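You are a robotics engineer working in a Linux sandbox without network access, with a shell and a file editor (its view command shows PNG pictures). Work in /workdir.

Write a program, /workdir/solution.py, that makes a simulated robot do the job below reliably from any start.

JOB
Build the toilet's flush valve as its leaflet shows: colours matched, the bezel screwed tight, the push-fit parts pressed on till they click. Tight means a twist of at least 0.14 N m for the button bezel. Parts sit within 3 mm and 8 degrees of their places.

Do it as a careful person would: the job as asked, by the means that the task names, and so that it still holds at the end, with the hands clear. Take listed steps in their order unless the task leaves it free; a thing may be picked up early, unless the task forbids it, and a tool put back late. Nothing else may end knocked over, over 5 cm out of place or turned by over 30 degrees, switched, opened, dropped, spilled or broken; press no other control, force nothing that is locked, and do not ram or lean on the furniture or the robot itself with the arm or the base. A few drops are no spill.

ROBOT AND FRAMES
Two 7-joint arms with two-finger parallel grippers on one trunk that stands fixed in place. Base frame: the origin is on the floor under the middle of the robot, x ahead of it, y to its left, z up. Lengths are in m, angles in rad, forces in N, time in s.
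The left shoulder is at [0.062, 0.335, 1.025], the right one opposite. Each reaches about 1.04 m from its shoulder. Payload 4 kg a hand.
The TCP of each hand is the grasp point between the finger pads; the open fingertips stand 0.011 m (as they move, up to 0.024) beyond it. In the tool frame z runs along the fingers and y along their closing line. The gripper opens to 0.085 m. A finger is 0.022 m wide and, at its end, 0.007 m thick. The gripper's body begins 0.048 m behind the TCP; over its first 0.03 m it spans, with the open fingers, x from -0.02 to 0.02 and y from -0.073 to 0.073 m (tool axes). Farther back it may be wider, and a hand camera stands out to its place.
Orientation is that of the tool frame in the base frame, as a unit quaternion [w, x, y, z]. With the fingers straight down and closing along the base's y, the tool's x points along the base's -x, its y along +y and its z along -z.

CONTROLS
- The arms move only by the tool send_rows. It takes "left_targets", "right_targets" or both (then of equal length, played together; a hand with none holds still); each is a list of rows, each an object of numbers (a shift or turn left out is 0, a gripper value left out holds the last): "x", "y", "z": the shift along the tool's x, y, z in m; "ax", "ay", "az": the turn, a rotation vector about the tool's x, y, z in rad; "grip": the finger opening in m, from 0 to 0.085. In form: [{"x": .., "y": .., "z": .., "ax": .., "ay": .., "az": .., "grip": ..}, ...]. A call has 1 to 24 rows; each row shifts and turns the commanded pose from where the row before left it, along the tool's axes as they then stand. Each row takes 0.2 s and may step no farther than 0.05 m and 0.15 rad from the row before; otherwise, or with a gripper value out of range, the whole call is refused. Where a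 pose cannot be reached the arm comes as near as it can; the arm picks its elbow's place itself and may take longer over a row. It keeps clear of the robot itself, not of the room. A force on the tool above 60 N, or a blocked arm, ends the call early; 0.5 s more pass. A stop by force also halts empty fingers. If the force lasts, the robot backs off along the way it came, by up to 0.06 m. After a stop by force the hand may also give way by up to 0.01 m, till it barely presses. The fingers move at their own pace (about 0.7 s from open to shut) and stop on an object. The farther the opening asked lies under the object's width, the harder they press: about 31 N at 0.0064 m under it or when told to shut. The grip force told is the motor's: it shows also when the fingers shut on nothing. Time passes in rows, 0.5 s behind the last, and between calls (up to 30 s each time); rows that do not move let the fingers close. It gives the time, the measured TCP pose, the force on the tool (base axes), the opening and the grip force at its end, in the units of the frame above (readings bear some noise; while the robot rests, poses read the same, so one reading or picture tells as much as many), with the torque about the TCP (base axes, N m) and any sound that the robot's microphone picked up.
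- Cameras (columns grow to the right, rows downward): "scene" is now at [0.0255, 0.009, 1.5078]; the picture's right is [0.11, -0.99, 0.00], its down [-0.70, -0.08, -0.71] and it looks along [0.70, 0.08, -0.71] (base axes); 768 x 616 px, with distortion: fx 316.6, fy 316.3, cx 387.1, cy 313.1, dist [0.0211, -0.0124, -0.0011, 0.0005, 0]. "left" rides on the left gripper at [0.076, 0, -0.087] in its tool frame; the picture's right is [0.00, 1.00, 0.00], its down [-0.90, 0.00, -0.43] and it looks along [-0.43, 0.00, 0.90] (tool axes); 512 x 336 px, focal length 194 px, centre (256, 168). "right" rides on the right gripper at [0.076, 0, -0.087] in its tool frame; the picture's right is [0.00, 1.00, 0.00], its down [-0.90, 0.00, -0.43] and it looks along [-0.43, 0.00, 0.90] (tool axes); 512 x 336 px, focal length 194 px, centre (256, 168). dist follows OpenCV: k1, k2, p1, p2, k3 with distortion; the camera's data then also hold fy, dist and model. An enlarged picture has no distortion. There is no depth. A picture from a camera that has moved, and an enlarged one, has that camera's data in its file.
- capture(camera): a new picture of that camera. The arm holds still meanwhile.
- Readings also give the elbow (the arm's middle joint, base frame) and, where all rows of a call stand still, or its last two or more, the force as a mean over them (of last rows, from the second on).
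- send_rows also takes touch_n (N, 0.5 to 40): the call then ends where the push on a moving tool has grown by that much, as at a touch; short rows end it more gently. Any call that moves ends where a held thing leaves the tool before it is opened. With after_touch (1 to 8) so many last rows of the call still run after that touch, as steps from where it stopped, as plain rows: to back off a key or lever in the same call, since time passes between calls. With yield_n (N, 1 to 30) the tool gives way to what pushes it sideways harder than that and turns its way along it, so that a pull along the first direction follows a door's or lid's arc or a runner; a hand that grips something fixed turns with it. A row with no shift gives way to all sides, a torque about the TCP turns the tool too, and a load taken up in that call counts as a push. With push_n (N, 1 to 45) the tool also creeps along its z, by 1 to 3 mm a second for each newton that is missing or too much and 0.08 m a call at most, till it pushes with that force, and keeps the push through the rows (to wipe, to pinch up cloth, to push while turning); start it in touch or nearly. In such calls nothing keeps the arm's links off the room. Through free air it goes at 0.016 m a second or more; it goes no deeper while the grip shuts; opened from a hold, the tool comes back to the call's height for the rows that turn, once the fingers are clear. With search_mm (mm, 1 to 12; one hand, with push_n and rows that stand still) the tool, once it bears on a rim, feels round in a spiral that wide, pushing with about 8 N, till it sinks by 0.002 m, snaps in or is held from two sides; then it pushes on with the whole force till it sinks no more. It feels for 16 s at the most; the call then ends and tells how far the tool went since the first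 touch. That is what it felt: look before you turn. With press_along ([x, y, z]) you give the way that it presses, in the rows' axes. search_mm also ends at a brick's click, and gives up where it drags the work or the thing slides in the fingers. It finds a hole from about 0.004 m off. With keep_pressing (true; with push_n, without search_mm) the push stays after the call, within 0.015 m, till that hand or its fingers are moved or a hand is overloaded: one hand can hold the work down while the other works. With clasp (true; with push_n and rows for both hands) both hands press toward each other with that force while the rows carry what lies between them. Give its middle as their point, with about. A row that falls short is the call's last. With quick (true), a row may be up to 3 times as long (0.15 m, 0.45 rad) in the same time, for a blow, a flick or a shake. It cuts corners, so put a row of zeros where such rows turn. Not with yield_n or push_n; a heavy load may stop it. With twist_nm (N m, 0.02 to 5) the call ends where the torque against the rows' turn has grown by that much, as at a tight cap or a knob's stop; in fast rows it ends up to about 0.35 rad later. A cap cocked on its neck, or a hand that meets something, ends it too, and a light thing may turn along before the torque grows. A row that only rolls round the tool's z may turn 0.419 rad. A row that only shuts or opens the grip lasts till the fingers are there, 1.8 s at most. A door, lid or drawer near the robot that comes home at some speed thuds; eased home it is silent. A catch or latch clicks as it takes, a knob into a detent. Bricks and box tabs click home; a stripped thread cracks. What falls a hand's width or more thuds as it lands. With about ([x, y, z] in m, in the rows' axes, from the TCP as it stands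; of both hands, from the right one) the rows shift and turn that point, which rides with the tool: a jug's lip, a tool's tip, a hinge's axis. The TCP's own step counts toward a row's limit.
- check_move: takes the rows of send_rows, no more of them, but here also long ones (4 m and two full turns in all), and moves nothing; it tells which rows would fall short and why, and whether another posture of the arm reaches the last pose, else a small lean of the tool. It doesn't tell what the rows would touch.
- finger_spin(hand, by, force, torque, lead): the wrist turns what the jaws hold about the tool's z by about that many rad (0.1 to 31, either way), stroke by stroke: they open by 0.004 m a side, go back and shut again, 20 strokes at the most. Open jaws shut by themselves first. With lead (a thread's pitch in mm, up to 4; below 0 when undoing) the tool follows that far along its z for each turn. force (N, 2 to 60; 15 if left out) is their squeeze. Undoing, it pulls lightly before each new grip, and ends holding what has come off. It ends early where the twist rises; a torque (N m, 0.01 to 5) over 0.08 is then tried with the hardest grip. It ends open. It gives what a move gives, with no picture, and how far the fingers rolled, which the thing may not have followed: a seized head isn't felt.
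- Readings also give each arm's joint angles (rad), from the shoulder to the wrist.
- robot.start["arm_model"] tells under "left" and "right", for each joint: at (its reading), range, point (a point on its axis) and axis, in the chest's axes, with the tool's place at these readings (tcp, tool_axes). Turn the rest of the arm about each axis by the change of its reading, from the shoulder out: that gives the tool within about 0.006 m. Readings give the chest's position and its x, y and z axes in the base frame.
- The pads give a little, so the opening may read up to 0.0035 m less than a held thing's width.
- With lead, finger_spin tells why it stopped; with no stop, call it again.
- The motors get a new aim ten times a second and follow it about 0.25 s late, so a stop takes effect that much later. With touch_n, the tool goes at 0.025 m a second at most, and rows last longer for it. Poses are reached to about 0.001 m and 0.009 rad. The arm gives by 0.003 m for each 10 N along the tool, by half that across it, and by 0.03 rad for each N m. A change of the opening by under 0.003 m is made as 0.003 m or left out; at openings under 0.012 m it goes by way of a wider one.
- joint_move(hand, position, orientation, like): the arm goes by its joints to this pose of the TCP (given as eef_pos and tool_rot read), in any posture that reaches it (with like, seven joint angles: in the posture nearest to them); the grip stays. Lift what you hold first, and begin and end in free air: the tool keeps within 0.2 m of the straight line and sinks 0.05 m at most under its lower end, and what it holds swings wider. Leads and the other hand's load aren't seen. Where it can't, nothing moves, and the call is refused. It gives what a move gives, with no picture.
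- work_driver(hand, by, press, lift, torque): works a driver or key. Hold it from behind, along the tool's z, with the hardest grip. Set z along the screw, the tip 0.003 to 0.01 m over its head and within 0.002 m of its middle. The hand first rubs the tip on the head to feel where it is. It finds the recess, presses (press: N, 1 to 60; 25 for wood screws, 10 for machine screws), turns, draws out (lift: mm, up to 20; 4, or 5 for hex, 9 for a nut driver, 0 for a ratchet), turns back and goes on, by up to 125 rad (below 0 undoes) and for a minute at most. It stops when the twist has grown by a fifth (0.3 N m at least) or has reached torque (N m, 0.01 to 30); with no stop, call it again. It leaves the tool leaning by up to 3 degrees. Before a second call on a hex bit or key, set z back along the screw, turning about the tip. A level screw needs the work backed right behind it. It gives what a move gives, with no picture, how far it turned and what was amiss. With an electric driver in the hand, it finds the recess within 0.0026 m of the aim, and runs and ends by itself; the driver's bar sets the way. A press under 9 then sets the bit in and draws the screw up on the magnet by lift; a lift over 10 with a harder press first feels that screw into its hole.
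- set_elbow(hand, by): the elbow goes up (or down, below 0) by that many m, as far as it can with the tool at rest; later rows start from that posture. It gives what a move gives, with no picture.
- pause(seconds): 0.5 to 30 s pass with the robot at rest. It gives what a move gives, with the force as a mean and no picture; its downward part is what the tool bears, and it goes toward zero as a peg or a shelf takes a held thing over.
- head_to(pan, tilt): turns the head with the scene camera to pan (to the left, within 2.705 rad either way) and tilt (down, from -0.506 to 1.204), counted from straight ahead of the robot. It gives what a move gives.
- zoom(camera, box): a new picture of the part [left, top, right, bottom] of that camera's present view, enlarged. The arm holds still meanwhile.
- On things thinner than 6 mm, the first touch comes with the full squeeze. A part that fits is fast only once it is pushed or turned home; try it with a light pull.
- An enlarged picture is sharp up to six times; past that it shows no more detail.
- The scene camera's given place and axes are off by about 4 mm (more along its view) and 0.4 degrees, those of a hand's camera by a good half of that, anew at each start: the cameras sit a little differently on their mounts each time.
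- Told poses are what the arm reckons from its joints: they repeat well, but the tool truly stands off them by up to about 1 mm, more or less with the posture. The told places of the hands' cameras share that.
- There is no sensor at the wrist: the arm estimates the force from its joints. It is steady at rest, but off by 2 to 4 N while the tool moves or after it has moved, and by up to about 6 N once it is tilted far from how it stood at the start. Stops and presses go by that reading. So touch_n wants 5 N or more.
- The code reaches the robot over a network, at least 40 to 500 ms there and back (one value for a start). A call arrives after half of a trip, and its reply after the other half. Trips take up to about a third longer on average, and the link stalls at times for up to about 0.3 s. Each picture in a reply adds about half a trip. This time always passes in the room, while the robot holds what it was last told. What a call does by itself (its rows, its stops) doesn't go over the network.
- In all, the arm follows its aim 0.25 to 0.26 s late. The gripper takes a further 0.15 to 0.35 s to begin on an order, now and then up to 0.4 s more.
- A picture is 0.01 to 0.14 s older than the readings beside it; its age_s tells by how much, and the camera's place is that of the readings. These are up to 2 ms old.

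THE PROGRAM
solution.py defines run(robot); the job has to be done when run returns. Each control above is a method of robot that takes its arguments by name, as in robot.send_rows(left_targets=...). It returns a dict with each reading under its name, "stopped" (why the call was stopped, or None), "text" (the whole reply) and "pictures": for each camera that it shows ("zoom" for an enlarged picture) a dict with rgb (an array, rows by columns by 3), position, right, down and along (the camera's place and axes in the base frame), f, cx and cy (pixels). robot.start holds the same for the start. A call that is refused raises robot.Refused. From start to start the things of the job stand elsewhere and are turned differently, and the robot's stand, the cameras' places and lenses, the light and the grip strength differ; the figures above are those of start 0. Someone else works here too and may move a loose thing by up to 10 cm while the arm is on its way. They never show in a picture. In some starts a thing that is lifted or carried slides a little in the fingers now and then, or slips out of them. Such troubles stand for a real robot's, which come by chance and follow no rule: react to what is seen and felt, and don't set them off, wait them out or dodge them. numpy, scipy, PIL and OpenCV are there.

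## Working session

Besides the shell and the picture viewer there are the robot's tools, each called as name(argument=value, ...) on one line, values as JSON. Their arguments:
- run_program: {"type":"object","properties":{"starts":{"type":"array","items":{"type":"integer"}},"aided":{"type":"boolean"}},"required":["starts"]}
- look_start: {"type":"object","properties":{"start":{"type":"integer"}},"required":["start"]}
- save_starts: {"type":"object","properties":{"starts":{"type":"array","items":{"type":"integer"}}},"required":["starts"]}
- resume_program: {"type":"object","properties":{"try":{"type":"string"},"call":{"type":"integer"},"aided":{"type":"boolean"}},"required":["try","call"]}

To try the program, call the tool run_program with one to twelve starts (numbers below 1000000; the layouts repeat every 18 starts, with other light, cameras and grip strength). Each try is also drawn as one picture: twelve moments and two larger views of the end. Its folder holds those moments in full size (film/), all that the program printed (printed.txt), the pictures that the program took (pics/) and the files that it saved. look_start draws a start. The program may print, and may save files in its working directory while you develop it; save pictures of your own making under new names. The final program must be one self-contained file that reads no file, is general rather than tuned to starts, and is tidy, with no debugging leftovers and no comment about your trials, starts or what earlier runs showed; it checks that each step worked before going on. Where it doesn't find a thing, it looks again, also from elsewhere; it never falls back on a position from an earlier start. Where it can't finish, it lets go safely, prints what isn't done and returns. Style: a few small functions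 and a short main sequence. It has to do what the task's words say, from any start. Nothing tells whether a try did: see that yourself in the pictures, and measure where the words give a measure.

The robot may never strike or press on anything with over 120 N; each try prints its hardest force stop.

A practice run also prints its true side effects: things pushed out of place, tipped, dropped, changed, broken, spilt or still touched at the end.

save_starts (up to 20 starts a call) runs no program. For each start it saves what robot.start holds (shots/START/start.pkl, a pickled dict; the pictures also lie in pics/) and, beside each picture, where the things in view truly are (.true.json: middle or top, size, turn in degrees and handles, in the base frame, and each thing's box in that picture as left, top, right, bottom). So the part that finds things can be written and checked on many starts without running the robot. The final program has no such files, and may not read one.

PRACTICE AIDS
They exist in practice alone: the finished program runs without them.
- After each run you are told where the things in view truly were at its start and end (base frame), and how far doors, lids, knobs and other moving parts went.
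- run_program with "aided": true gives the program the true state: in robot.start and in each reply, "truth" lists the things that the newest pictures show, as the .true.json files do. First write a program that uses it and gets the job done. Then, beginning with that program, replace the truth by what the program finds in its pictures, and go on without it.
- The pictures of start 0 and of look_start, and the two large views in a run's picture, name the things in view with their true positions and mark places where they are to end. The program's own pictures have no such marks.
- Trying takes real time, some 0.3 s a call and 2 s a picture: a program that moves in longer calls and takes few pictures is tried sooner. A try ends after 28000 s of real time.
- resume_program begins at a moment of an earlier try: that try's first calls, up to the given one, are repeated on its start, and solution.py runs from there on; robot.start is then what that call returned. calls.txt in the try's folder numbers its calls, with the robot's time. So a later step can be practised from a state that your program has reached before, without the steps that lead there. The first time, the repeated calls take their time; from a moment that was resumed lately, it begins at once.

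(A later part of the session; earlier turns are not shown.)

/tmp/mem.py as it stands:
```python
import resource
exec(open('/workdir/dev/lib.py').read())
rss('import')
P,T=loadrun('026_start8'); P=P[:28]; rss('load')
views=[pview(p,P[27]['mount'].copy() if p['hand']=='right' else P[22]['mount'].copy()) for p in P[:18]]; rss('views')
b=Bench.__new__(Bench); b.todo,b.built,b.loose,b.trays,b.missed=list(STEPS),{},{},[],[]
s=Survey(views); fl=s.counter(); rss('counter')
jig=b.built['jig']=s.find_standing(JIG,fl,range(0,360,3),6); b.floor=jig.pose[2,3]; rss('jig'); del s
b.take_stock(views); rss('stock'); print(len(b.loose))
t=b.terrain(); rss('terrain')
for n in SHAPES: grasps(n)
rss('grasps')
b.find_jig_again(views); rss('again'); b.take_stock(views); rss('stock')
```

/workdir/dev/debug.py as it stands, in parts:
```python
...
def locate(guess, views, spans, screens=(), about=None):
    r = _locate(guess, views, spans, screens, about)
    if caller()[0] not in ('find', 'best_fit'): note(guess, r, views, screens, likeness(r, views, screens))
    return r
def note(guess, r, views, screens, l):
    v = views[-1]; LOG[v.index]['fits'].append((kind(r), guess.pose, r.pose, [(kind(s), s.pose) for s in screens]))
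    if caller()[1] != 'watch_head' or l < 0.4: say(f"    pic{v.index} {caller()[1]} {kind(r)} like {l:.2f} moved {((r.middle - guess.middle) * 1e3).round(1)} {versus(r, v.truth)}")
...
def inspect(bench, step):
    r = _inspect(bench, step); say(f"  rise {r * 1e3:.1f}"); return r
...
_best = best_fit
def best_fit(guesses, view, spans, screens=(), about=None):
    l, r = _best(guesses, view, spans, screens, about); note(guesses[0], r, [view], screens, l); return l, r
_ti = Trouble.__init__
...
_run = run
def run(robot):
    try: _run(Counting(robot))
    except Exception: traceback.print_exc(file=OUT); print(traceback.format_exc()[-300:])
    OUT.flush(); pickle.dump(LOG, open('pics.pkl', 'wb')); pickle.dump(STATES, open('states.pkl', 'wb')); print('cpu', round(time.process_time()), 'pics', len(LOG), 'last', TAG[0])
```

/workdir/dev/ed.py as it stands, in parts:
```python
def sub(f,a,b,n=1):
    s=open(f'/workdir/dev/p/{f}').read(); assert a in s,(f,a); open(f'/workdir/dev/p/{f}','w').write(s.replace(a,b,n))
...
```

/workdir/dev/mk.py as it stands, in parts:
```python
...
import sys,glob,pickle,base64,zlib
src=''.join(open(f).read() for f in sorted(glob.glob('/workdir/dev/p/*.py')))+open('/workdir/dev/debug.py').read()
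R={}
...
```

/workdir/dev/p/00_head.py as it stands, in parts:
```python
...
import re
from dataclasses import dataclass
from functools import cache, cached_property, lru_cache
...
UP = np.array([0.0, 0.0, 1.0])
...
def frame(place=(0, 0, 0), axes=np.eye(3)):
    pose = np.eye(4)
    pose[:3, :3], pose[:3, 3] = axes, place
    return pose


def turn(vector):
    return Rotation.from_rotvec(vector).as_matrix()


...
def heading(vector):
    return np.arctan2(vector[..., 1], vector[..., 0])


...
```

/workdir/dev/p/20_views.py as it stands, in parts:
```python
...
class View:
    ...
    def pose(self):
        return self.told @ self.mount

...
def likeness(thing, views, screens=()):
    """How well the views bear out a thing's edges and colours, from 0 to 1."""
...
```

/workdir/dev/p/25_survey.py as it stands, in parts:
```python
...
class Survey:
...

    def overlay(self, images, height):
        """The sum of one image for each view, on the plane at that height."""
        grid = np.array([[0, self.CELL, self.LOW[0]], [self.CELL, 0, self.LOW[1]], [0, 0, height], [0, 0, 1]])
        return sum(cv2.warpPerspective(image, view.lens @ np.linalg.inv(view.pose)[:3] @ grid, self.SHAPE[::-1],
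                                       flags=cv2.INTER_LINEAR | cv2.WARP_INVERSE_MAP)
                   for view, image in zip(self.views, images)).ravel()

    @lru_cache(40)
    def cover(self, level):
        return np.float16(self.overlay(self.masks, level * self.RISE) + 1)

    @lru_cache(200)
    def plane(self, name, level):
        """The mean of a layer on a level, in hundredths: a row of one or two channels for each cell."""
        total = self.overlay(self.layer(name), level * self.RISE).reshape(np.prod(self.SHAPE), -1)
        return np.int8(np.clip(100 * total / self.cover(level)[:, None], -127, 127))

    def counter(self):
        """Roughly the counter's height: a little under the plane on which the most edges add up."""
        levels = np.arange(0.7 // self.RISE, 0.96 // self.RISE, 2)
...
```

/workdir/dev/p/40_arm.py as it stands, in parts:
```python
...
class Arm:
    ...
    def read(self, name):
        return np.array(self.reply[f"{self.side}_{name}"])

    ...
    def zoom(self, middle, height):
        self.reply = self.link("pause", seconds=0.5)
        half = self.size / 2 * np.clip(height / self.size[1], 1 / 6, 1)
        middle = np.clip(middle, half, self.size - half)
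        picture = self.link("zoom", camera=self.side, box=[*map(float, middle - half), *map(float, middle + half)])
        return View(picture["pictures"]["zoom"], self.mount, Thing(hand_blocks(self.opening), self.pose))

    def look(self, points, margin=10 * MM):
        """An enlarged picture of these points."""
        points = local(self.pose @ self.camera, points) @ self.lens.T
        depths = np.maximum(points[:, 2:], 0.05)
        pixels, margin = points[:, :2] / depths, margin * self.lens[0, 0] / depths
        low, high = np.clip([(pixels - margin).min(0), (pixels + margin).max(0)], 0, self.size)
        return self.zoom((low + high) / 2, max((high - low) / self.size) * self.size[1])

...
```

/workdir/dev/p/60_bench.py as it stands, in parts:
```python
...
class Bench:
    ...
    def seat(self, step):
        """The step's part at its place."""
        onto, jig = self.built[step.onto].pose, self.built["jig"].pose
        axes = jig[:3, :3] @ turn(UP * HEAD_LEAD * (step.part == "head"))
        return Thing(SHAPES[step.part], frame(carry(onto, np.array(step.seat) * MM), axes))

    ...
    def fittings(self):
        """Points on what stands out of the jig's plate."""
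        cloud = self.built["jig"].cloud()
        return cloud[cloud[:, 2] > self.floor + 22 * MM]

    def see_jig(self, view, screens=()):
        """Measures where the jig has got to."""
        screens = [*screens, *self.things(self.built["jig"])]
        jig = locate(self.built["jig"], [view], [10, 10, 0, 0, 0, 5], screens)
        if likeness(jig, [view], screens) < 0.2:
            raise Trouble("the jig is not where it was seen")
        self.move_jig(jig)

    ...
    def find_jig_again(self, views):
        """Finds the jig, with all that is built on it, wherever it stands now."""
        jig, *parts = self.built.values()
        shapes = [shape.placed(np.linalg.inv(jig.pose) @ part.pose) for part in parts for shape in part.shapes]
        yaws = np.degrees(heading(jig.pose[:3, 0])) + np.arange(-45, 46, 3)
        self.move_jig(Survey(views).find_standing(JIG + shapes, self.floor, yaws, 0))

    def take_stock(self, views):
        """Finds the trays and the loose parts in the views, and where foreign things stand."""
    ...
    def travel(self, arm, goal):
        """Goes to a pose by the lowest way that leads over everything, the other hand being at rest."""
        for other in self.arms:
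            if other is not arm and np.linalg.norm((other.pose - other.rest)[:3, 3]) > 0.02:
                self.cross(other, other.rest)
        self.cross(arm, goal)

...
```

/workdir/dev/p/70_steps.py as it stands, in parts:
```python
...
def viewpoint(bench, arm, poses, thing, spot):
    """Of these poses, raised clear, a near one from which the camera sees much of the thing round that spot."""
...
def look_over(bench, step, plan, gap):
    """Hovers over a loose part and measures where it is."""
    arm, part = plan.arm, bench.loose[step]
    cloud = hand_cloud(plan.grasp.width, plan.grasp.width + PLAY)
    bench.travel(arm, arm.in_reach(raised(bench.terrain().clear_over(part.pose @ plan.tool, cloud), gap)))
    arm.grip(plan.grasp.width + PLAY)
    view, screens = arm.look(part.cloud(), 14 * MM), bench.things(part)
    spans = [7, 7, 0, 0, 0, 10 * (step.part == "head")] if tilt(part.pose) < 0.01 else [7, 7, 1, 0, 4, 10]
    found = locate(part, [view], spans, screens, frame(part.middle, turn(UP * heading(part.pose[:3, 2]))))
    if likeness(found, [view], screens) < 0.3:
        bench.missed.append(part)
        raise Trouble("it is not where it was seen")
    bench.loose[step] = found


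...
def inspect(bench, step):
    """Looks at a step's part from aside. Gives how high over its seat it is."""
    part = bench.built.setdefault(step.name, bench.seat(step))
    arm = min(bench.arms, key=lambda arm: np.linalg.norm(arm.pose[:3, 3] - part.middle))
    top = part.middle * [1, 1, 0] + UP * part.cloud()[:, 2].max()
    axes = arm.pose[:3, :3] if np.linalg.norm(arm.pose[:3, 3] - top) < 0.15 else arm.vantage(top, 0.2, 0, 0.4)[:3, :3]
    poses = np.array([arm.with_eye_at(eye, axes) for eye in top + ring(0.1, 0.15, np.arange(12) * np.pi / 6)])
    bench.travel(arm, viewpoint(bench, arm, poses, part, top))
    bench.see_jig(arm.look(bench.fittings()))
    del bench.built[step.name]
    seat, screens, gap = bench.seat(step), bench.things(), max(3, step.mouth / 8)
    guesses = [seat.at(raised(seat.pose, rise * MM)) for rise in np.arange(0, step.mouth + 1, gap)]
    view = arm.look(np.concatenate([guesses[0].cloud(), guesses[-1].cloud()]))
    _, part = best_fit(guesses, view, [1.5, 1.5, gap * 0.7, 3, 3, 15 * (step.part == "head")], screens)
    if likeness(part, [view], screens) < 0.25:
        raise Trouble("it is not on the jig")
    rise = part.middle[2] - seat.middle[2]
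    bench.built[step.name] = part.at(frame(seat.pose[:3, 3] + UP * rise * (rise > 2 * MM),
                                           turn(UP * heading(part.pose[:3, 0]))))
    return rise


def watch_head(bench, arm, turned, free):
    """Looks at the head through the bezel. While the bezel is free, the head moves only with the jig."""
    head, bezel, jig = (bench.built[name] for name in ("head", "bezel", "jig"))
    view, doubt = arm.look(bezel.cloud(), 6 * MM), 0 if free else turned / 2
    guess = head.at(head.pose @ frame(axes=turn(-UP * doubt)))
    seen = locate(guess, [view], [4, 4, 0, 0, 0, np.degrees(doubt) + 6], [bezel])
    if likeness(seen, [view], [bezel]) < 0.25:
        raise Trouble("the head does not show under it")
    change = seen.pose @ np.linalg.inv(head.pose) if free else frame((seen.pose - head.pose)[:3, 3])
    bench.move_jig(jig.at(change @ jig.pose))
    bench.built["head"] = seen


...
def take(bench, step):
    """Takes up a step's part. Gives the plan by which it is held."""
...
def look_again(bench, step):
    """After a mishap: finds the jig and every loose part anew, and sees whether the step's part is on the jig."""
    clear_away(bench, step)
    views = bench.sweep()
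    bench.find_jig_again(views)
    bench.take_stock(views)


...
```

View /tmp/a.png

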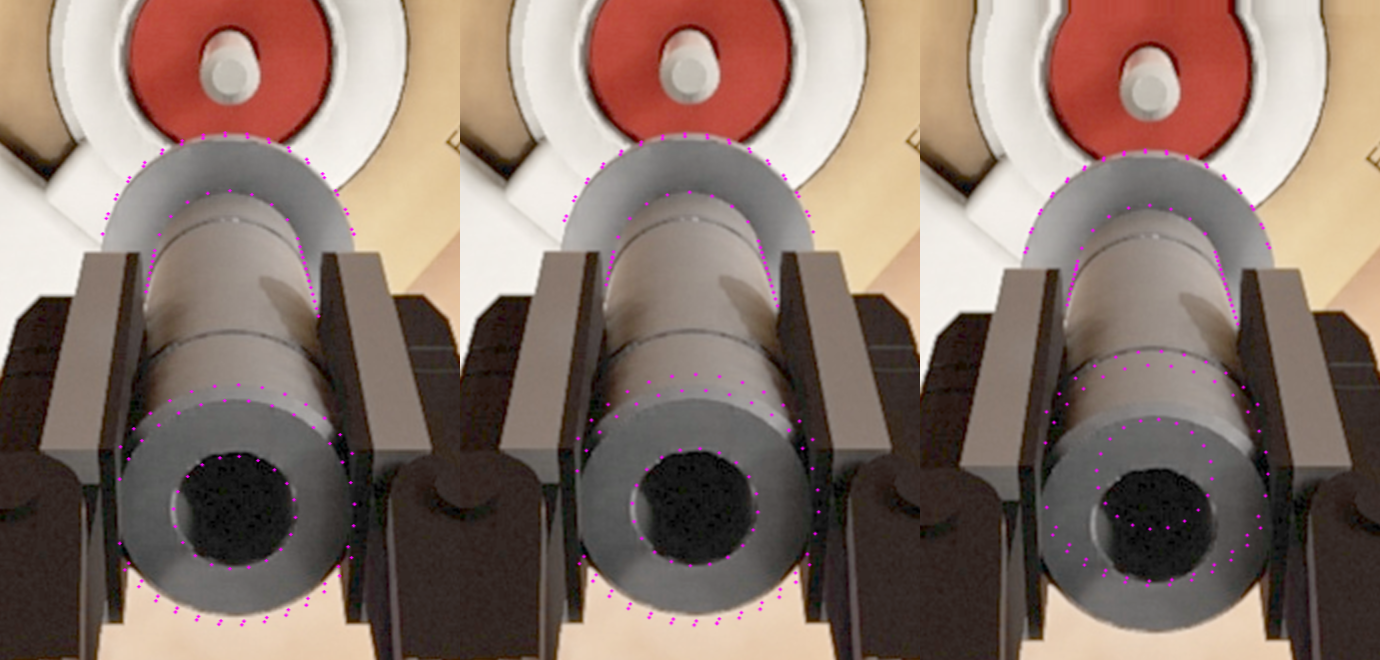

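```bash
cd /workdir; ls runs/029_start3/pics | grep png | sed -n '52,60p' | tr '\n' ' '; echo; ls runs/029_start1/pics | grep png | sed -n '52,60p' | tr '\n' ' '; python - <<'EOF'
import cv2,numpy as np,glob
def z(d,i): return sorted(glob.glob(f'/workdir/runs/{d}/pics/*zoom.png'),key=lambda f:int(f.split('/')[-1].split('_')[0]))[i]
fs=[z('029_start1',52),z('029_start3',53)]; print(fs)
a=[cv2.imread(f) for f in fs]; print([x.shape for x in a])
cv2.imwrite('/tmp/a.png',np.hstack(a))
EOF
```

```text
235_zoom.png 237_zoom.png 242_zoom.png 246_zoom.png 255_zoom.png 258_zoom.png 270_zoom.png 272_zoom.png 280_zoom.png 
235_zoom.png 237_zoom.png 242_zoom.png 247_zoom.png 255_zoom.png 259_zoom.png 270_zoom.png 279_zoom.png 282_zoom.png ['/workdir/runs/029_start1/pics/270_zoom.png', '/workdir/runs/029_start3/pics/272_zoom.png']
[(336, 512, 3), (336, 512, 3)]
```

View /tmp/a.png

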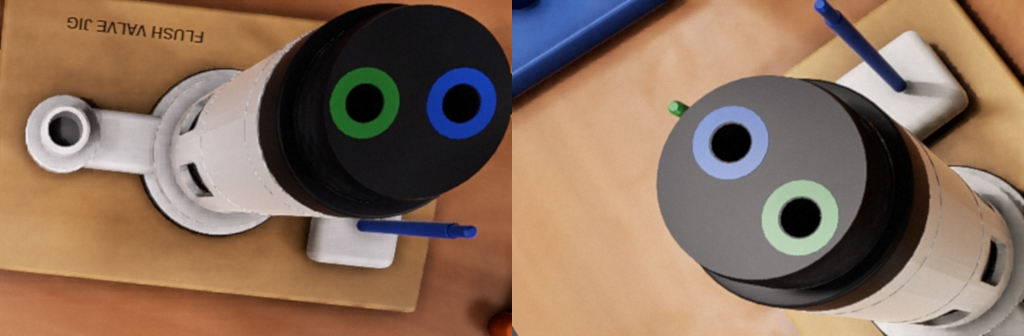

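```bash
cd /workdir; python - <<'EOF'
exec(open('/workdir/dev/ed.py').read())
sub('25_survey.py','@lru_cache(200)','@lru_cache(120)')
sub('25_survey.py','@lru_cache(40)','@lru_cache(24)')
sub('60_bench.py','''        jig = locate(self.built["jig"], [view], [10, 10, 0, 0, 0, 5], screens)
        if likeness(jig, [view], screens) < 0.2:''','''        likely, jig = best_fit([self.built["jig"]], view, [10, 10, 0, 0, 0, 5], screens)
        if likely < 0.25:''')
sub('70_steps.py','''    found = locate(part, [view], spans, screens, frame(part.middle, turn(UP * heading(part.pose[:3, 2]))))
    if likeness(found, [view], screens) < 0.3:''','''    likely, found = best_fit([part], view, spans, screens, frame(part.middle, turn(UP * heading(part.pose[:3, 2]))))
    if likely < 0.35:''')
sub('70_steps.py','''    _, part = best_fit(guesses, view, [1.5, 1.5, gap * 0.7, 3, 3, 15 * (step.part == "head")], screens)
    if likeness(part, [view], screens) < 0.25:''','''    likely, part = best_fit(guesses, view, [1.5, 1.5, gap * 0.7, 3, 3, 15 * (step.part == "head")], screens)
    if likely < 0.35:''')
sub('70_steps.py','''    seen = locate(guess, [view], [4, 4, 0, 0, 0, np.degrees(doubt) + 6], [bezel])
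    if likeness(seen, [view], [bezel]) < 0.25:''','''    likely, seen = best_fit([guess], view, [4, 4, 0, 0, 0, np.degrees(doubt) + 6], [bezel])
    if likely < 0.3:''')
sub('70_steps.py','''    bench.find_jig_again(views)
    bench.take_stock(views)''','''    bench.built.pop(step.name, None)
    bench.find_jig_again(views)
    with suppress(Trouble):
        inspect(bench, step)
    bench.take_stock(views)''')
sub('00_head.py','from dataclasses','from contextlib import suppress\nfrom dataclasses')
sub('70_steps.py','''    part = bench.built.setdefault(step.name, bench.seat(step))
''','''    part = bench.built.setdefault(step.name, bench.seat(step))
''')
sub('70_steps.py','''    bench.travel(arm, viewpoint(bench, arm, poses, part, top))
    bench.see_jig(arm.look(bench.fittings()))
    del bench.built[step.name]
''','''    try:
        bench.travel(arm, viewpoint(bench, arm, poses, part, top))
        bench.see_jig(arm.look(bench.fittings()))
    finally:
        del bench.built[step.name]
''')
s=open('/workdir/dev/debug.py').read()
s=s.replace("l, r = _best(guesses, view, spans, screens, about); note(guesses[0], r, [view], screens, l); return l, r","l, r = _best(guesses, view, spans, screens, about); note(guesses[0], r, [view], screens, l); return l, r")
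s=s.replace("def run(robot):\n","""def _alarm(*a): raise RuntimeError('watchdog')
def run(robot):
    import signal, resource
    resource.setrlimit(resource.RLIMIT_DATA, (1100 << 20, 1100 << 20))
    try: signal.signal(signal.SIGALRM, _alarm); signal.alarm(3600)
    except ValueError: pass
""")
s=s.replace("print('cpu', round(time.process_time()),","print('MB', resource.getrusage(0).ru_maxrss >> 10, 'cpu', round(time.process_time()),")
s=s.replace("traceback.format_exc()[-300:]","traceback.format_exc()[-120:]")
open('/workdir/dev/debug.py','w').write(s)
EOF
OMP_NUM_THREADS=1 python /tmp/mem.py | tail -4; python dev/mk.py; rm -rf runs/029_*/.link
```

```text
terrain 415 MB peak 415 cpu 55
grasps 417 MB peak 417 cpu 69
again 456 MB peak 456 cpu 77
stock 420 MB peak 473 cpu 115
84624 []
```

run_program(starts=[8,14,1,3], aided=true)

```text
start 8: the program ran to its end; ended at 1466 s after 906 calls; force stops 0; side effects: none; picture: runs/030_start8/film.png
truly, at the start (base frame, m): flush valve outlet middle [0.631, 0.126, 0.876], turned -87.0 degrees; seal washer middle [0.581, 0.323, 0.843], turned -85.0 degrees; lift piston middle [0.697, 0.389, 0.873], turned -138.0 degrees; blue float middle [0.653, -0.08, 0.85], turned 37.0 degrees; blue push rod middle [0.707, -0.317, 0.852], turned -58.0 degrees; green float middle [0.623, -0.163, 0.847], turned -92.0 degrees; green push rod middle [0.616, -0.343, 0.852], turned -83.0 degrees; valve cage middle [0.668, 0.501, 0.882], turned -85.0 degrees; valve head middle [0.566, 0.492, 0.849], turned -85.0 degrees; button bezel middle [0.595, 0.41, 0.841], turned 94.0 degrees; overflow tube middle [0.682, 0.331, 0.879], turned -85.0 degrees; overflow funnel middle [0.616, -0.221, 0.85], turned -14.0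 degrees; float stop middle [0.671, -0.149, 0.838], turned -27.0 degrees; float stop middle [0.582, -0.149, 0.838], turned 51.0 degrees; large flush button middle [0.545, -0.277, 0.842], turned 21.0 degrees; small flush button middle [0.675, -0.313, 0.842], turned 75.0 degrees
truly, at the end (base frame, m): flush valve outlet middle [0.632, 0.126, 0.876], turned -87.0 degrees; seal washer middle [0.632, 0.126, 0.86], turned -170.0 degrees; lift piston middle [0.632, 0.126, 0.904], turned -145.0 degrees; blue float middle [0.656, 0.197, 0.88], turned 28.0 degrees; blue push rod middle [0.632, 0.137, 0.976], turned 12.0 degrees; green float middle [0.6, 0.195, 0.873], turned -95.0 degrees; green push rod middle [0.633, 0.112, 0.976], turned 50.0 degrees; valve cage middle [0.632, 0.126, 0.908], turned -92.0 degrees; valve head middle [0.632, 0.126, 0.967], turned -89.0 degrees; button bezel middle [0.632, 0.126, 0.979], turned -152.0 degrees; overflow tube middle [0.636, 0.046, 0.906], turned -95.0 degrees; overflow funnel middle [0.636, 0.046, 0.959], turned 39.0 degrees; float stop middle [0.656, 0.197, 0.923], turned -22.0 degrees; float stop middle [0.6, 0.194, 0.923], turned 57.0 degrees; large flush button middle [0.632, 0.137, 0.994], turned -37.0 degrees; small flush button middle [0.633, 0.112, 0.994], turned -123.0 degrees
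funnel: it is not on the jig
funnel: it is nowhere to be seen
MB 650 cpu 257 pics 197 last funnel

start 14: the program ran to its end; ended at 460 s after 240 calls; force stops 0; side effects: fv head is still touched; picture: runs/030_start14/film.png
truly, at the start (base frame, m): flush valve outlet middle [0.679, -0.079, 0.876], turned 127.0 degrees; seal washer middle [0.599, 0.167, 0.843], turned -96.0 degrees; lift piston middle [0.709, 0.241, 0.873], turned -96.0 degrees; blue float middle [0.716, -0.376, 0.854], turned -18.0 degrees; blue push rod middle [0.75, -0.483, 0.852], turned -33.0 degrees; green float middle [0.653, -0.321, 0.847], turned -10.0 degrees; green push rod middle [0.746, -0.423, 0.852], turned 156.0 degrees; valve cage middle [0.718, 0.326, 0.882], turned -96.0 degrees; valve head middle [0.616, 0.336, 0.849], turned -96.0 degrees; button bezel middle [0.608, 0.251, 0.841], turned -96.0 degrees; overflow tube middle [0.677, 0.146, 0.879], turned -39.0 degrees; overflow funnel middle [0.724, -0.298, 0.85], turned -90.0 degrees; float stop middle [0.71, -0.245, 0.834], turned 37.0 degrees; float stop middle [0.601, -0.246, 0.834], turned 157.0 degrees; large flush button middle [0.607, -0.473, 0.842], turned 165.0 degrees; small flush button middle [0.676, -0.505, 0.842], turned 167.0 degrees
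truly, at the end (base frame, m): flush valve outlet middle [0.676, -0.079, 0.876], turned 127.0 degrees; seal washer middle [0.676, -0.079, 0.86], turned -94.0 degrees; lift piston middle [0.676, -0.079, 0.904], turned -164.0 degrees; blue float middle [0.716, -0.376, 0.854], turned -18.0 degrees; blue push rod middle [0.75, -0.483, 0.852], turned -33.0 degrees; green float middle [0.653, -0.321, 0.847], turned -10.0 degrees; green push rod middle [0.746, -0.423, 0.852], turned 156.0 degrees; valve cage middle [0.676, -0.079, 0.908], turned -139.0 degrees; valve head middle [0.677, -0.079, 1.073], turned 132.0 degrees; button bezel middle [0.608, 0.251, 0.841], turned -96.0 degrees; overflow tube middle [0.677, 0.146, 0.879], turned -39.0 degrees; overflow funnel middle [0.724, -0.298, 0.85], turned -90.0 degrees; float stop middle [0.71, -0.245, 0.834], turned 37.0 degrees; float stop middle [0.601, -0.246, 0.834], turned 157.0 degrees; large flush button middle [0.607, -0.473, 0.842], turned 165.0 degrees; small flush button middle [0.676, -0.505, 0.842], turned 167.0 degrees
head: it does not enter
head: it sits badly in the fingers
head: it sits badly in the fingers
head: it sits badly in the fingers
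head: it sits badly in the fingers
head: it sits badly in the fingers
^^^^
  File "solution.py", line 1522, in persist
    raise Trouble("too many tries")
<run_path>.Trouble: too many tries

MB 465 cpu 100 pics 52 last head

start 1: the program ran to its end; ended at 660 s after 479 calls; force stops 0; side effects: none; picture: runs/030_start1/film.png
truly, at the start (base frame, m): flush valve outlet middle [0.603, -0.017, 0.876], turned 100.0 degrees; seal washer middle [0.571, 0.212, 0.843], turned -93.0 degrees; lift piston middle [0.652, 0.269, 0.873], turned 178.0 degrees; blue float middle [0.669, -0.31, 0.854], turned -90.0 degrees; blue push rod middle [0.674, -0.453, 0.852], turned -166.0 degrees; green float middle [0.681, -0.185, 0.843], turned 37.0 degrees; green push rod middle [0.523, -0.268, 0.852], turned -109.0 degrees; valve cage middle [0.691, 0.386, 0.882], turned 146.0 degrees; valve head middle [0.567, 0.395, 0.849], turned 62.0 degrees; button bezel middle [0.576, 0.297, 0.841], turned -93.0 degrees; overflow tube middle [0.673, 0.206, 0.879], turned -93.0 degrees; overflow funnel middle [0.674, -0.248, 0.85], turned -90.0 degrees; float stop middle [0.561, -0.201, 0.834], turned 82.0 degrees; float stop middle [0.592, -0.288, 0.838], turned -67.0 degrees; large flush button middle [0.531, -0.386, 0.842], turned 30.0 degrees; small flush button middle [0.631, -0.353, 0.842], turned -50.0 degrees
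truly, at the end (base frame, m): flush valve outlet middle [0.603, -0.017, 0.876], turned 100.0 degrees; seal washer middle [0.604, -0.017, 0.86], turned -79.0 degrees; lift piston middle [0.604, -0.016, 0.904], turned -170.0 degrees; blue float middle [0.669, -0.31, 0.854], turned -90.0 degrees; blue push rod middle [0.674, -0.453, 0.852], turned -166.0 degrees; green float middle [0.681, -0.185, 0.843], turned 37.0 degrees; green push rod middle [0.523, -0.268, 0.852], turned -109.0 degrees; valve cage middle [0.654, 0.302, 0.882], turned 149.0 degrees; valve head middle [0.567, 0.395, 0.849], turned 62.0 degrees; button bezel middle [0.576, 0.297, 0.841], turned -93.0 degrees; overflow tube middle [0.673, 0.206, 0.879], turned -93.0 degrees; overflow funnel middle [0.674, -0.248, 0.85], turned -90.0 degrees; float stop middle [0.561, -0.201, 0.834], turned 82.0 degrees; float stop middle [0.592, -0.288, 0.838], turned -67.0 degrees; large flush button middle [0.531, -0.386, 0.842], turned 30.0 degrees; small flush button middle [0.631, -0.353, 0.842], turned -50.0 degrees
cage: it is not where it was seen
cage: the jig and the trays are not all to be seen
cage: the jig and the trays are not all to be seen
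cage: the jig and the trays are not all to be seen
cage: the jig and the trays are not all to be seen
cage: the jig and the trays are not all to be seen
^^^^
  File "solution.py", line 1522, in persist
    raise Trouble("too many tries")
<run_path>.Trouble: too many tries

MB 687 cpu 100 pics 132 last cage

start 3: the program ran to its end; ended at 1293 s after 788 calls; force stops 0; side effects: none; picture: runs/030_start3/film.png
truly, at the start (base frame, m): flush valve outlet middle [0.65, -0.058, 0.876], turned -87.0 degrees; seal washer middle [0.553, 0.17, 0.843], turned -90.0 degrees; lift piston middle [0.637, 0.218, 0.873], turned 93.0 degrees; blue float middle [0.64, -0.374, 0.854], turned -19.0 degrees; blue push rod middle [0.632, -0.42, 0.852], turned 150.0 degrees; green float middle [0.609, -0.3, 0.847], turned -90.0 degrees; green push rod middle [0.526, -0.326, 0.852], turned 154.0 degrees; valve cage middle [0.654, 0.341, 0.882], turned -90.0 degrees; valve head middle [0.552, 0.34, 0.849], turned -90.0 degrees; button bezel middle [0.552, 0.255, 0.841], turned -90.0 degrees; overflow tube middle [0.631, 0.152, 0.879], turned -178.0 degrees; overflow funnel middle [0.59, -0.231, 0.846], turned 173.0 degrees; float stop middle [0.658, -0.243, 0.834], turned -137.0 degrees; float stop middle [0.545, -0.388, 0.838], turned 22.0 degrees; large flush button middle [0.614, -0.494, 0.842], turned 31.0 degrees; small flush button middle [0.701, -0.464, 0.842], turned 86.0 degrees
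truly, at the end (base frame, m): flush valve outlet middle [0.651, -0.058, 0.876], turned -87.0 degrees; seal washer middle [0.651, -0.059, 0.86], turned -89.0 degrees; lift piston middle [0.651, -0.059, 0.904], turned 124.0 degrees; blue float middle [0.64, -0.374, 0.854], turned -19.0 degrees; blue push rod middle [0.632, -0.42, 0.852], turned 150.0 degrees; green float middle [0.609, -0.3, 0.847], turned -90.0 degrees; green push rod middle [0.526, -0.326, 0.852], turned 154.0 degrees; valve cage middle [0.651, -0.058, 0.908], turned -121.0 degrees; valve head middle [0.65, -0.059, 0.967], turned -92.0 degrees; button bezel middle [0.65, -0.059, 0.979], turned -179.0 degrees; overflow tube middle [0.631, 0.152, 0.879], turned -178.0 degrees; overflow funnel middle [0.59, -0.231, 0.846], turned 173.0 degrees; float stop middle [0.658, -0.243, 0.834], turned -137.0 degrees; float stop middle [0.545, -0.388, 0.838], turned 22.0 degrees; large flush button middle [0.614, -0.494, 0.842], turned 31.0 degrees; small flush button middle [0.701, -0.464, 0.842], turned 86.0 degrees
blue rod: the right arm did not get there: out of reach
blue rod: the right arm did not get there: out of reach
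blue rod: the right arm did not get there: out of reach
blue rod: the right arm did not get there: out of reach
blue rod: the right arm did not get there: out of reach
blue rod: the right arm did not get there: out of reach
^^^^
  File "solution.py", line 1522, in persist
    raise Trouble("too many tries")
<run_path>.Trouble: too many tries

MB 616 cpu 296 pics 195 last blue rod
```

```bash
cd /workdir; cat > /tmp/lg.sh <<'EOF'
#!/bin/bash
# lg.sh run from to
sed -n "/$2/,/${3:-XXXX}/p" /workdir/runs/$1/log.txt | grep -v "^  File\|^    [a-z~^ ]*[~^]\|^Trace\|grip<close_on\|lower<take.*tq[-0-9.]* $" | sed "s/{'touch_n': \([0-9.]*\)}/T\1/; s/  */ /g; s/like //; s/ tq[-0-9.]*//; s/; the commanded.*//" | cut -c1-${4:-170}
EOF
chmod +x /tmp/lg.sh; /tmp/lg.sh 030_start8 "slide_on seated z16[67]" | grep -v "look_over\|plan\|see_jig" | head -150
```

```text
 slide_on seated z167.6 aim[ 0.05 0.16 -0.01] mouth 14
 [269] t465 lower<slide_on T6.0 z173.7 w58.0 f[0.5 0.5 0.5] TOUCH row 6
 in: off [-0.6 -0. 6.1]
 pic61 inspect bezel 0.63 moved [-0.1 -0.3 6.4] err[ 1. 0.3 -0.3] tilt 0.5/0
 rise 6.4
 [279] t479 lower<screw T6.0 z172.4 w68.7 f[1.1 0.9 1.6] 
 SHORT ['screw', 'do'] left [632.4 126.3 976. ] 2.42 [ 0.37 0.677 -0.049 1.042 0.14 1.319 -0.784] 
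 SHORT ['stroke', 'screw'] left [631.7 125.2 972.6] 2.37 [ 0.07 0.735 -0.478 1.011 0.215 1.349 0.768] 
 turn 90 free offset 5.7 true [106.0, -81.0, -87.0] f[0. 0. 5.]
 SHORT ['screw', 'do'] left [632.1 126.5 976. ] 2.42 [ 0.375 0.67 -0.026 1.052 0.117 1.307 -0.768] 
 SHORT ['stroke', 'screw'] left [631.5 125.7 972.5] 2.37 [ 0.072 0.733 -0.459 1.011 0.188 1.349 0.78 ] 
 turn 90 free offset 5.7 true [17.0, -81.0, -87.0] f[0. 0. 3.]
 SHORT ['screw', 'do'] left [631.9 126.1 976. ] 2.42 [ 0.382 0.674 -0.028 1.049 0.129 1.314 -0.778] 
 SHORT ['stroke', 'screw'] left [631.4 125.3 972.5] 2.37 [ 0.079 0.73 -0.459 1.014 0.202 1.346 0.764] 
 turn 90 free offset 5.7 true [-73.0, -81.0, -87.0] f[-1. 1. 4.]
 SHORT ['screw', 'do'] left [632.3 126.2 975.5] 2.42 [ 0.387 0.672 -0.009 1.052 0.11 1.309 -0.764] 
 SHORT ['stroke', 'screw'] left [631.8 125.4 972. ] 2.37 [ 0.082 0.73 -0.44 1.012 0.183 1.347 0.782] 
 turn 90 free offset 5.7 true [-162.0, -81.0, -87.0] f[-0. 1. 5.]
 SHORT ['screw', 'do'] left [632.4 126.6 975.3] 2.42 [ 0.394 0.665 0.009 1.066 0.096 1.293 -0.754] 
 SHORT ['stroke', 'screw'] left [631.9 125.2 971.8] 2.37 [ 0.087 0.726 -0.424 1.016 0.168 1.34 0.789] 
 turn 90 free offset 5.7 true [108.0, -81.0, -87.0] f[-2. -2. 5.]
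 SHORT ['screw', 'do'] left [632.4 126.5 975.4] 2.42 [ 0.403 0.672 0.026 1.052 0.086 1.307 -0.747] 
 SHORT ['stroke', 'screw'] left [631.8 125.2 972. ] 2.37 [ 0.099 0.724 -0.407 1.014 0.162 1.344 0.796] 
 turn 90 free offset 5.7 true [19.0, -81.0, -87.0] f[ 1. -1. 6.]
 SHORT ['screw', 'do'] left [631.5 126. 975.3] 2.42 [ 0.41 0.667 0.04 1.063 0.073 1.299 -0.747] 
 SHORT ['stroke', 'screw'] left [631.4 126. 971.7] 2.37 [ 0.096 0.721 -0.398 1.018 0.148 1.339 0.806] 
 turn 90 free offset 5.7 true [-71.0, -81.0, -87.0] f[-2. 1. 5.]
 SHORT ['screw', 'do'] left [631.2 125.9 975. ] 2.42 [ 0.419 0.665 0.054 1.065 0.07 1.297 -0.745] 
 SHORT ['stroke', 'screw'] left [631.4 126.2 971.3] 2.37 [ 0.105 0.716 -0.384 1.023 0.143 1.333 0.799] 
 turn 90 free offset 5.7 true [-161.0, -81.0, -87.0] f[ 1. -2. 4.]
 SHORT ['screw', 'do'] left [632.2 126.3 975.9] 2.42 [ 0.421 0.663 0.061 1.068 0.063 1.292 -0.731] 
 SHORT ['stroke', 'screw'] left [631.5 125. 972.3] 2.37 [ 0.105 0.719 -0.379 1.018 0.133 1.339 0.815] 
 turn 90 free offset 5.7 true [110.0, -81.0, -87.0] f[ 1. -2. 3.]
 SHORT ['screw', 'do'] left [631.8 126.1 975.8] 2.42 [ 0.428 0.67 0.07 1.056 0.061 1.306 -0.733] 
 SHORT ['stroke', 'screw'] left [631.8 125.9 972.5] 2.37 [ 0.223 0.654 -0.197 1.098 0.096 1.25 0.199] 
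 turn 54 free offset 5.7 true [56.0, -81.0, -87.0] f[ 0. -0. 4.]
 SHORT ['stroke', 'screw'] left [631.8 126.3 972.4] 2.37 [ 0.185 0.667 -0.251 1.086 0.103 1.264 0.387] 
 turn 11 offset 5.5 true [45.0, -81.0, -87.0] f[-1. -0. 5.]
 SHORT ['stroke', 'screw'] left [631.9 126.3 972.3] 2.37 [ 0.15 0.686 -0.304 1.059 0.113 1.292 0.572] 
 turn 11 offset 5.4 true [34.0, -81.0, -87.0] f[-0. -1. 5.]
 SHORT ['stroke', 'screw'] left [631.9 126.3 972.3] 2.37 [ 0.12 0.707 -0.353 1.033 0.127 1.323 0.754] 
 turn 11 offset 5.4 true [24.0, -81.0, -87.0] f[-1. -1. 5.]
 SHORT ['screw', 'do'] left [632.3 126.4 975.9] 2.42 [ 0.429 0.668 0.077 1.058 0.056 1.302 -0.724] 
 SHORT ['stroke', 'screw'] left [632.3 126.3 972.9] 2.37 [ 0.396 0.653 0.03 1.087 0.066 1.267 -0.552] 
 turn 11 offset 5.1 true [13.0, -81.0, -87.0] f[1. 1. 6.]
 SHORT ['stroke', 'screw'] left [632.3 126.2 972.8] 2.37 [ 0.358 0.646 -0.023 1.101 0.075 1.25 -0.374] 
 turn 10 offset 4.9 true [3.0, -81.0, -87.0] f[-1. 0. 6.]
 SHORT ['stroke', 'screw'] left [632.3 125.9 972.7] 2.37 [ 0.316 0.642 -0.077 1.11 0.08 1.239 -0.192] 
 turn 10 offset 5.3 true [-8.0, -81.0, -87.0] f[-1. 2. 4.]
 SHORT ['stroke', 'screw'] left [632.3 125.8 972.6] 2.37 [ 0.274 0.644 -0.129 1.11 0.086 1.237 -0.01 ] 
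 turn 11 offset 5.2 true [-18.0, -81.0, -87.0] f[-1. 0. 5.]
 SHORT ['stroke', 'screw'] left [632.3 125.8 972.6] 2.37 [ 0.234 0.651 -0.182 1.105 0.091 1.243 0.171] 
 turn 10 offset 5.6 true [-28.0, -81.0, -87.0] f[-1. 0. 5.]
 SHORT ['stroke', 'screw'] left [632.2 125.7 972.5] 2.37 [ 0.194 0.663 -0.237 1.091 0.098 1.257 0.363] 
 turn 11 offset 5.5 true [-39.0, -81.0, -87.0] f[-0. 2. 7.]
 SHORT ['stroke', 'screw'] left [632.2 125.7 972.5] 2.37 [ 0.159 0.679 -0.29 1.068 0.106 1.281 0.546] 
 turn 11 offset 5.4 true [-50.0, -81.0, -87.0] f[1. 0. 5.]
 SHORT ['stroke', 'screw'] left [632. 125.6 972.4] 2.37 [ 0.129 0.702 -0.339 1.037 0.122 1.318 0.733] 
 turn 11 offset 5.3 true [-61.0, -81.0, -87.0] f[-0. 0. 7.]
 SHORT ['stroke', 'screw'] left [632.1 125.7 972.4] 2.37 [ 0.115 0.716 -0.363 1.019 0.127 1.337 0.822] 
 turn 5 offset 5.4 true [-66.0, -81.0, -87.0] f[-0. -1. 4.]
 SHORT ['screw', 'do'] left [632.6 126.2 974.9] 2.42 [ 0.431 0.672 0.082 1.052 0.047 1.309 -0.723] 
 SHORT ['stroke', 'screw'] left [632.4 126. 972. ] 2.37 [ 0.398 0.658 0.035 1.077 0.061 1.278 -0.548] 
 turn 11 offset 5.2 true [-77.0, -81.0, -87.0] f[-0. 0. 5.]
 SHORT ['stroke', 'screw'] left [632.4 125.9 972. ] 2.37 [ 0.36 0.649 -0.017 1.094 0.07 1.257 -0.368] 
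 turn 11 offset 5.0 true [-88.0, -81.0, -87.0] f[-1. -0. 4.]
 SHORT ['stroke', 'screw'] left [632.4 125.9 971.9] 2.37 [ 0.321 0.644 -0.07 1.108 0.079 1.241 -0.187] 
 turn 10 offset 5.3 true [-98.0, -81.0, -87.0] f[0. 1. 4.]
 SHORT ['stroke', 'screw'] left [632.3 125.8 971.7] 2.37 [ 0.283 0.646 -0.122 1.112 0.087 1.236 -0.007] 
 turn 11 offset 5.2 true [-109.0, -81.0, -87.0] f[-0. -1. 4.]
 SHORT ['stroke', 'screw'] left [632.2 125.7 971.7] 2.37 [ 0.239 0.649 -0.176 1.112 0.091 1.234 0.178] 
 turn 11 offset 5.4 true [-119.0, -81.0, -87.0] f[-1. 1. 5.]
 SHORT ['stroke', 'screw'] left [632.2 125.7 971.6] 2.37 [ 0.199 0.661 -0.23 1.094 0.096 1.251 0.368] 
 turn 11 offset 5.6 true [-130.0, -81.0, -87.0] f[-1. 0. 5.]
 SHORT ['stroke', 'screw'] left [632.1 125.7 971.5] 2.37 [ 0.162 0.675 -0.283 1.079 0.105 1.271 0.55 ] 
 turn 11 offset 5.4 true [-141.0, -81.0, -87.0] f[-0. 0. 5.]
 [425] t668 stroke<screw z172.1 w57.3 f[-0.8 0.5 5.1] heard: pop
 SHORT ['stroke', 'screw'] left [632.5 126.2 971.7] 2.37 [ 0.129 0.705 -0.333 1.033 0.115 1.318 0.735] heard: pop
 turn 11 offset -2.4 true [-152.0, -89.0, -87.0] f[-1. 1. 5.]
 [428] t670 grip<screw z172.0 w69.6 f[0. 0.1 0.5] heard: snap
 pic93 inspect bezel 0.70 moved [0.1 0.7 0.5] err[ 0.5 0.6 -0.2] tilt 0.2/0
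 rise 0.5
== blue rod call 434 cpu 110
 pic96 see_load blue rod 0.43 moved [ 0.2 0.7 -0. ] err[ 0.7 0.9 -0.7] tilt 0.3/1
 pic97 see_load blue rod 0.41 moved [-0. -0. -0.1] err[ 0.2 1.4 -0.8] tilt 0.2/1
 pic97 line_up head 0.69 moved [0.5 0.4 0. ] err[ 0.8 1.1 -0.7] tilt 0.0/0 yaw -89.3/-89.0
 slide_on seated z176.6 aim[0.4 0.61 0. ] mouth 28
 [459] t721 lower<slide_on T6.0 z190.3 w12.0 f[ 0.1 -2.3 -0.3] 
 in: off [-0.2 0. 13.7]
 pic99 inspect blue rod 0.89 moved [-0.3 0.3 0.6] err[ 0.3 1.1 -0.1] tilt 0.1/0
 rise 0.6
== green rod call 466 cpu 116
 pic102 see_load green rod 0.63 moved [ 0.2 1. -0.1] err[ 0.3 0.6 -0.4] tilt 0.5/1
 pic103 see_load green rod 0.65 moved [ 0.2 0.2 -0. ] err[ 0. 1.5 -0.7] tilt 0.1/1
 pic103 line_up head 0.62 moved [-0.1 0.2 0. ] err[ 0.4 1.3 -0.7] tilt 0.0/0 yaw -89.4/-89.0
 slide_on seated z176.8 aim[ 0.93 0.6 -0. ] mouth 28
 [490] t768 lower<slide_on T6.0 z190.9 w12.0 f[ 0.1 -0.1 -2. ] 
 in: off [ 0.1 -0.1 14.1]
 pic105 inspect green rod 0.87 moved [-0.2 -0.3 -0.2] err[ 0.6 1.7 -0.9] tilt 0.2/0
 rise -0.2
== large button call 497 cpu 123
 pic108 see_load large button 0.55 moved [ 0.3 0.6 -3. ] err[ 0.4 0.6 -3.9] tilt 0.3/0
 pic109 see_load large button 0.62 moved [0. 0. 0.1] err[ 0.5 0.9 -3.6] tilt 0.5/0
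 pic109 line_up blue rod 0.71 moved [-0.6 -0.2 0. ] err[ 0.2 0.3 -0.7] tilt 0.0/0
 slide_on seated z191.0 aim[-1.36 0.59 0. ] mouth 12
 [523] t824 lower<slide_on T6.0 z189.5 w24.8 f[ 1.7 -0.9 2.1] 
 in: off [-0.5 0.3 -1.5]
 [524] t826 press<put T14 z188.0 w24.8 f[2.6 0.8 1. ] heard: snap | TOUCH row 8
 pic111 inspect large button 0.80 moved [ 0.3 -0.3 0.4] err[ 0.1 0.3 -0.4] tilt 0.2/0
 rise 0.4
== small button call 531 cpu 130
 pic114 see_load small button 0.60 moved [ 0.2 1.8 -0.1] err[ 0.3 0.9 -0.9] tilt 2.2/2
 pic115 see_load small button 0.64 moved [ 0.4 0.2 -0. ] err[ 0.3 1.2 -0.9] tilt 0.1/2
 pic115 line_up green rod 0.83 moved [ 0.1 -0.3 0. ] err[ 0.7 1.3 -0.7] tilt 0.0/0
 slide_on seated z192.2 aim[1.45 0.71 0. ] mouth 12
 [556] t880 lower<slide_on T6.0 z193.1 w18.1 f[-1. 0.7 1.9] 
 in: off [ 0.1 -0.5 0.9]
 [557] t882 press<put T14 z192.0 w18.1 f[-1.7 -0.8 -1.6] heard: snap | TOUCH row 9
 pic117 inspect small button 0.81 moved [ 0. -0. -0.] err[ 0.8 1.6 -0.7] tilt 0.1/0
 rise -0.0
== blue float call 564 cpu 136
 pic120 see_load blue float 0.59 moved [0.3 0.6 0. ] err[ 0.8 0.8 -0.7] tilt 0.3/0
 pic121 see_load blue float 0.77 moved [ 0.4 -0.3 -0.2] err[ 0.9 0.1 -1. ] tilt 0.4/0
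 pic121 line_up jig 0.58 moved [ 0.2 -0.5 0. ] err[ 1.3 0.3 -0.2] tilt 0.0/0 yaw -87.0/-87.0
 slide_on seated z63.2 aim[-1. 0.31 0.01] mouth 67
 [588] t940 lower<slide_on T6.0 z92.6 w36.0 f[-0.6 -1.5 0.5] 
 in: off [ 0.9 0.1 29.4]
 pic123 inspect blue float 0.63 moved [ 0.2 -0.3 0.5] err[ 0.4 0.1 -0.2] tilt 0.1/0
 rise 0.5
== green float call 595 cpu 145
 pic126 see_load green float 0.59 moved [ 1. -0.7 -0. ] err[ 1.1 0.4 -0.2] tilt 1.7/1
 pic127 see_load green float 0.70 moved [-0.1 -0.3 0. ] err[ 1.1 -0.1 -1.2] tilt 0.2/1
 pic127 line_up jig 0.53 moved [ 0.5 -0.2 0. ] err[ 1.6 0.3 -0.2] tilt 0.0/0 yaw -86.7/-87.0
 slide_on seated z65.6 aim[-1.17 0.62 -0. ] mouth 67
 [619] t990 lower<slide_on T6.0 z90.8 w35.1 f[ 0.7 -1.2 0.4] 
 in: off [-0. 0. 25.2]
 pic129 inspect green float 0.70 moved [ 0.4 0.2 -0.1] err[ 1. -0. -0.8] tilt 0.4/0
 rise -0.1
== stop of the blue float call 626 cpu 153
 pic132 see_load stop 0.49 moved [ 0.6 -0.1 -0. ] err[ 0.9 -0.1 -1.1] tilt 1.6/1
 pic133 see_load stop 0.56 moved [-0.2 0.3 0. ] err[ 0.7 0.1 -1.7] tilt 0.1/1
 pic133 line_up jig 0.52 moved [ 0.6 -0.4 0. ] err[ 1.7 -0.2 -0.2] tilt 0.0/0 yaw -87.1/-87.0
 slide_on seated z117.3 aim[-1. 0.72 -0. ] mouth 9
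 [650] t1038 lower<slide_on T6.0 z123.6 w16.0 f[ 2.5 -0.1 2.7] TOUCH row 5
 [651] t1040 feel<slide_on z118.0 w16.0 f[0.7 0.1 3.1] the left tool went since the first touch: [0.0, 0.0004, -0.0051] | stopped in row 4 (left hand): it sank and bears 
 [653] t1042 lower<slide_on T6.0 z117.9 w16.0 f[1.5 0.2 5. ] 
 in: off [-0.2 0.4 0.6]
 [654] t1044 press<put T14 z116.5 w15.5 f[2.3 1.3 1.7] heard: snap | TOUCH row 7
 pic135 inspect stop 0.66 moved [0.1 0.1 0.2] err[ 0.7 0.7 -1. ] tilt 0.2/0
 rise 0.2
```

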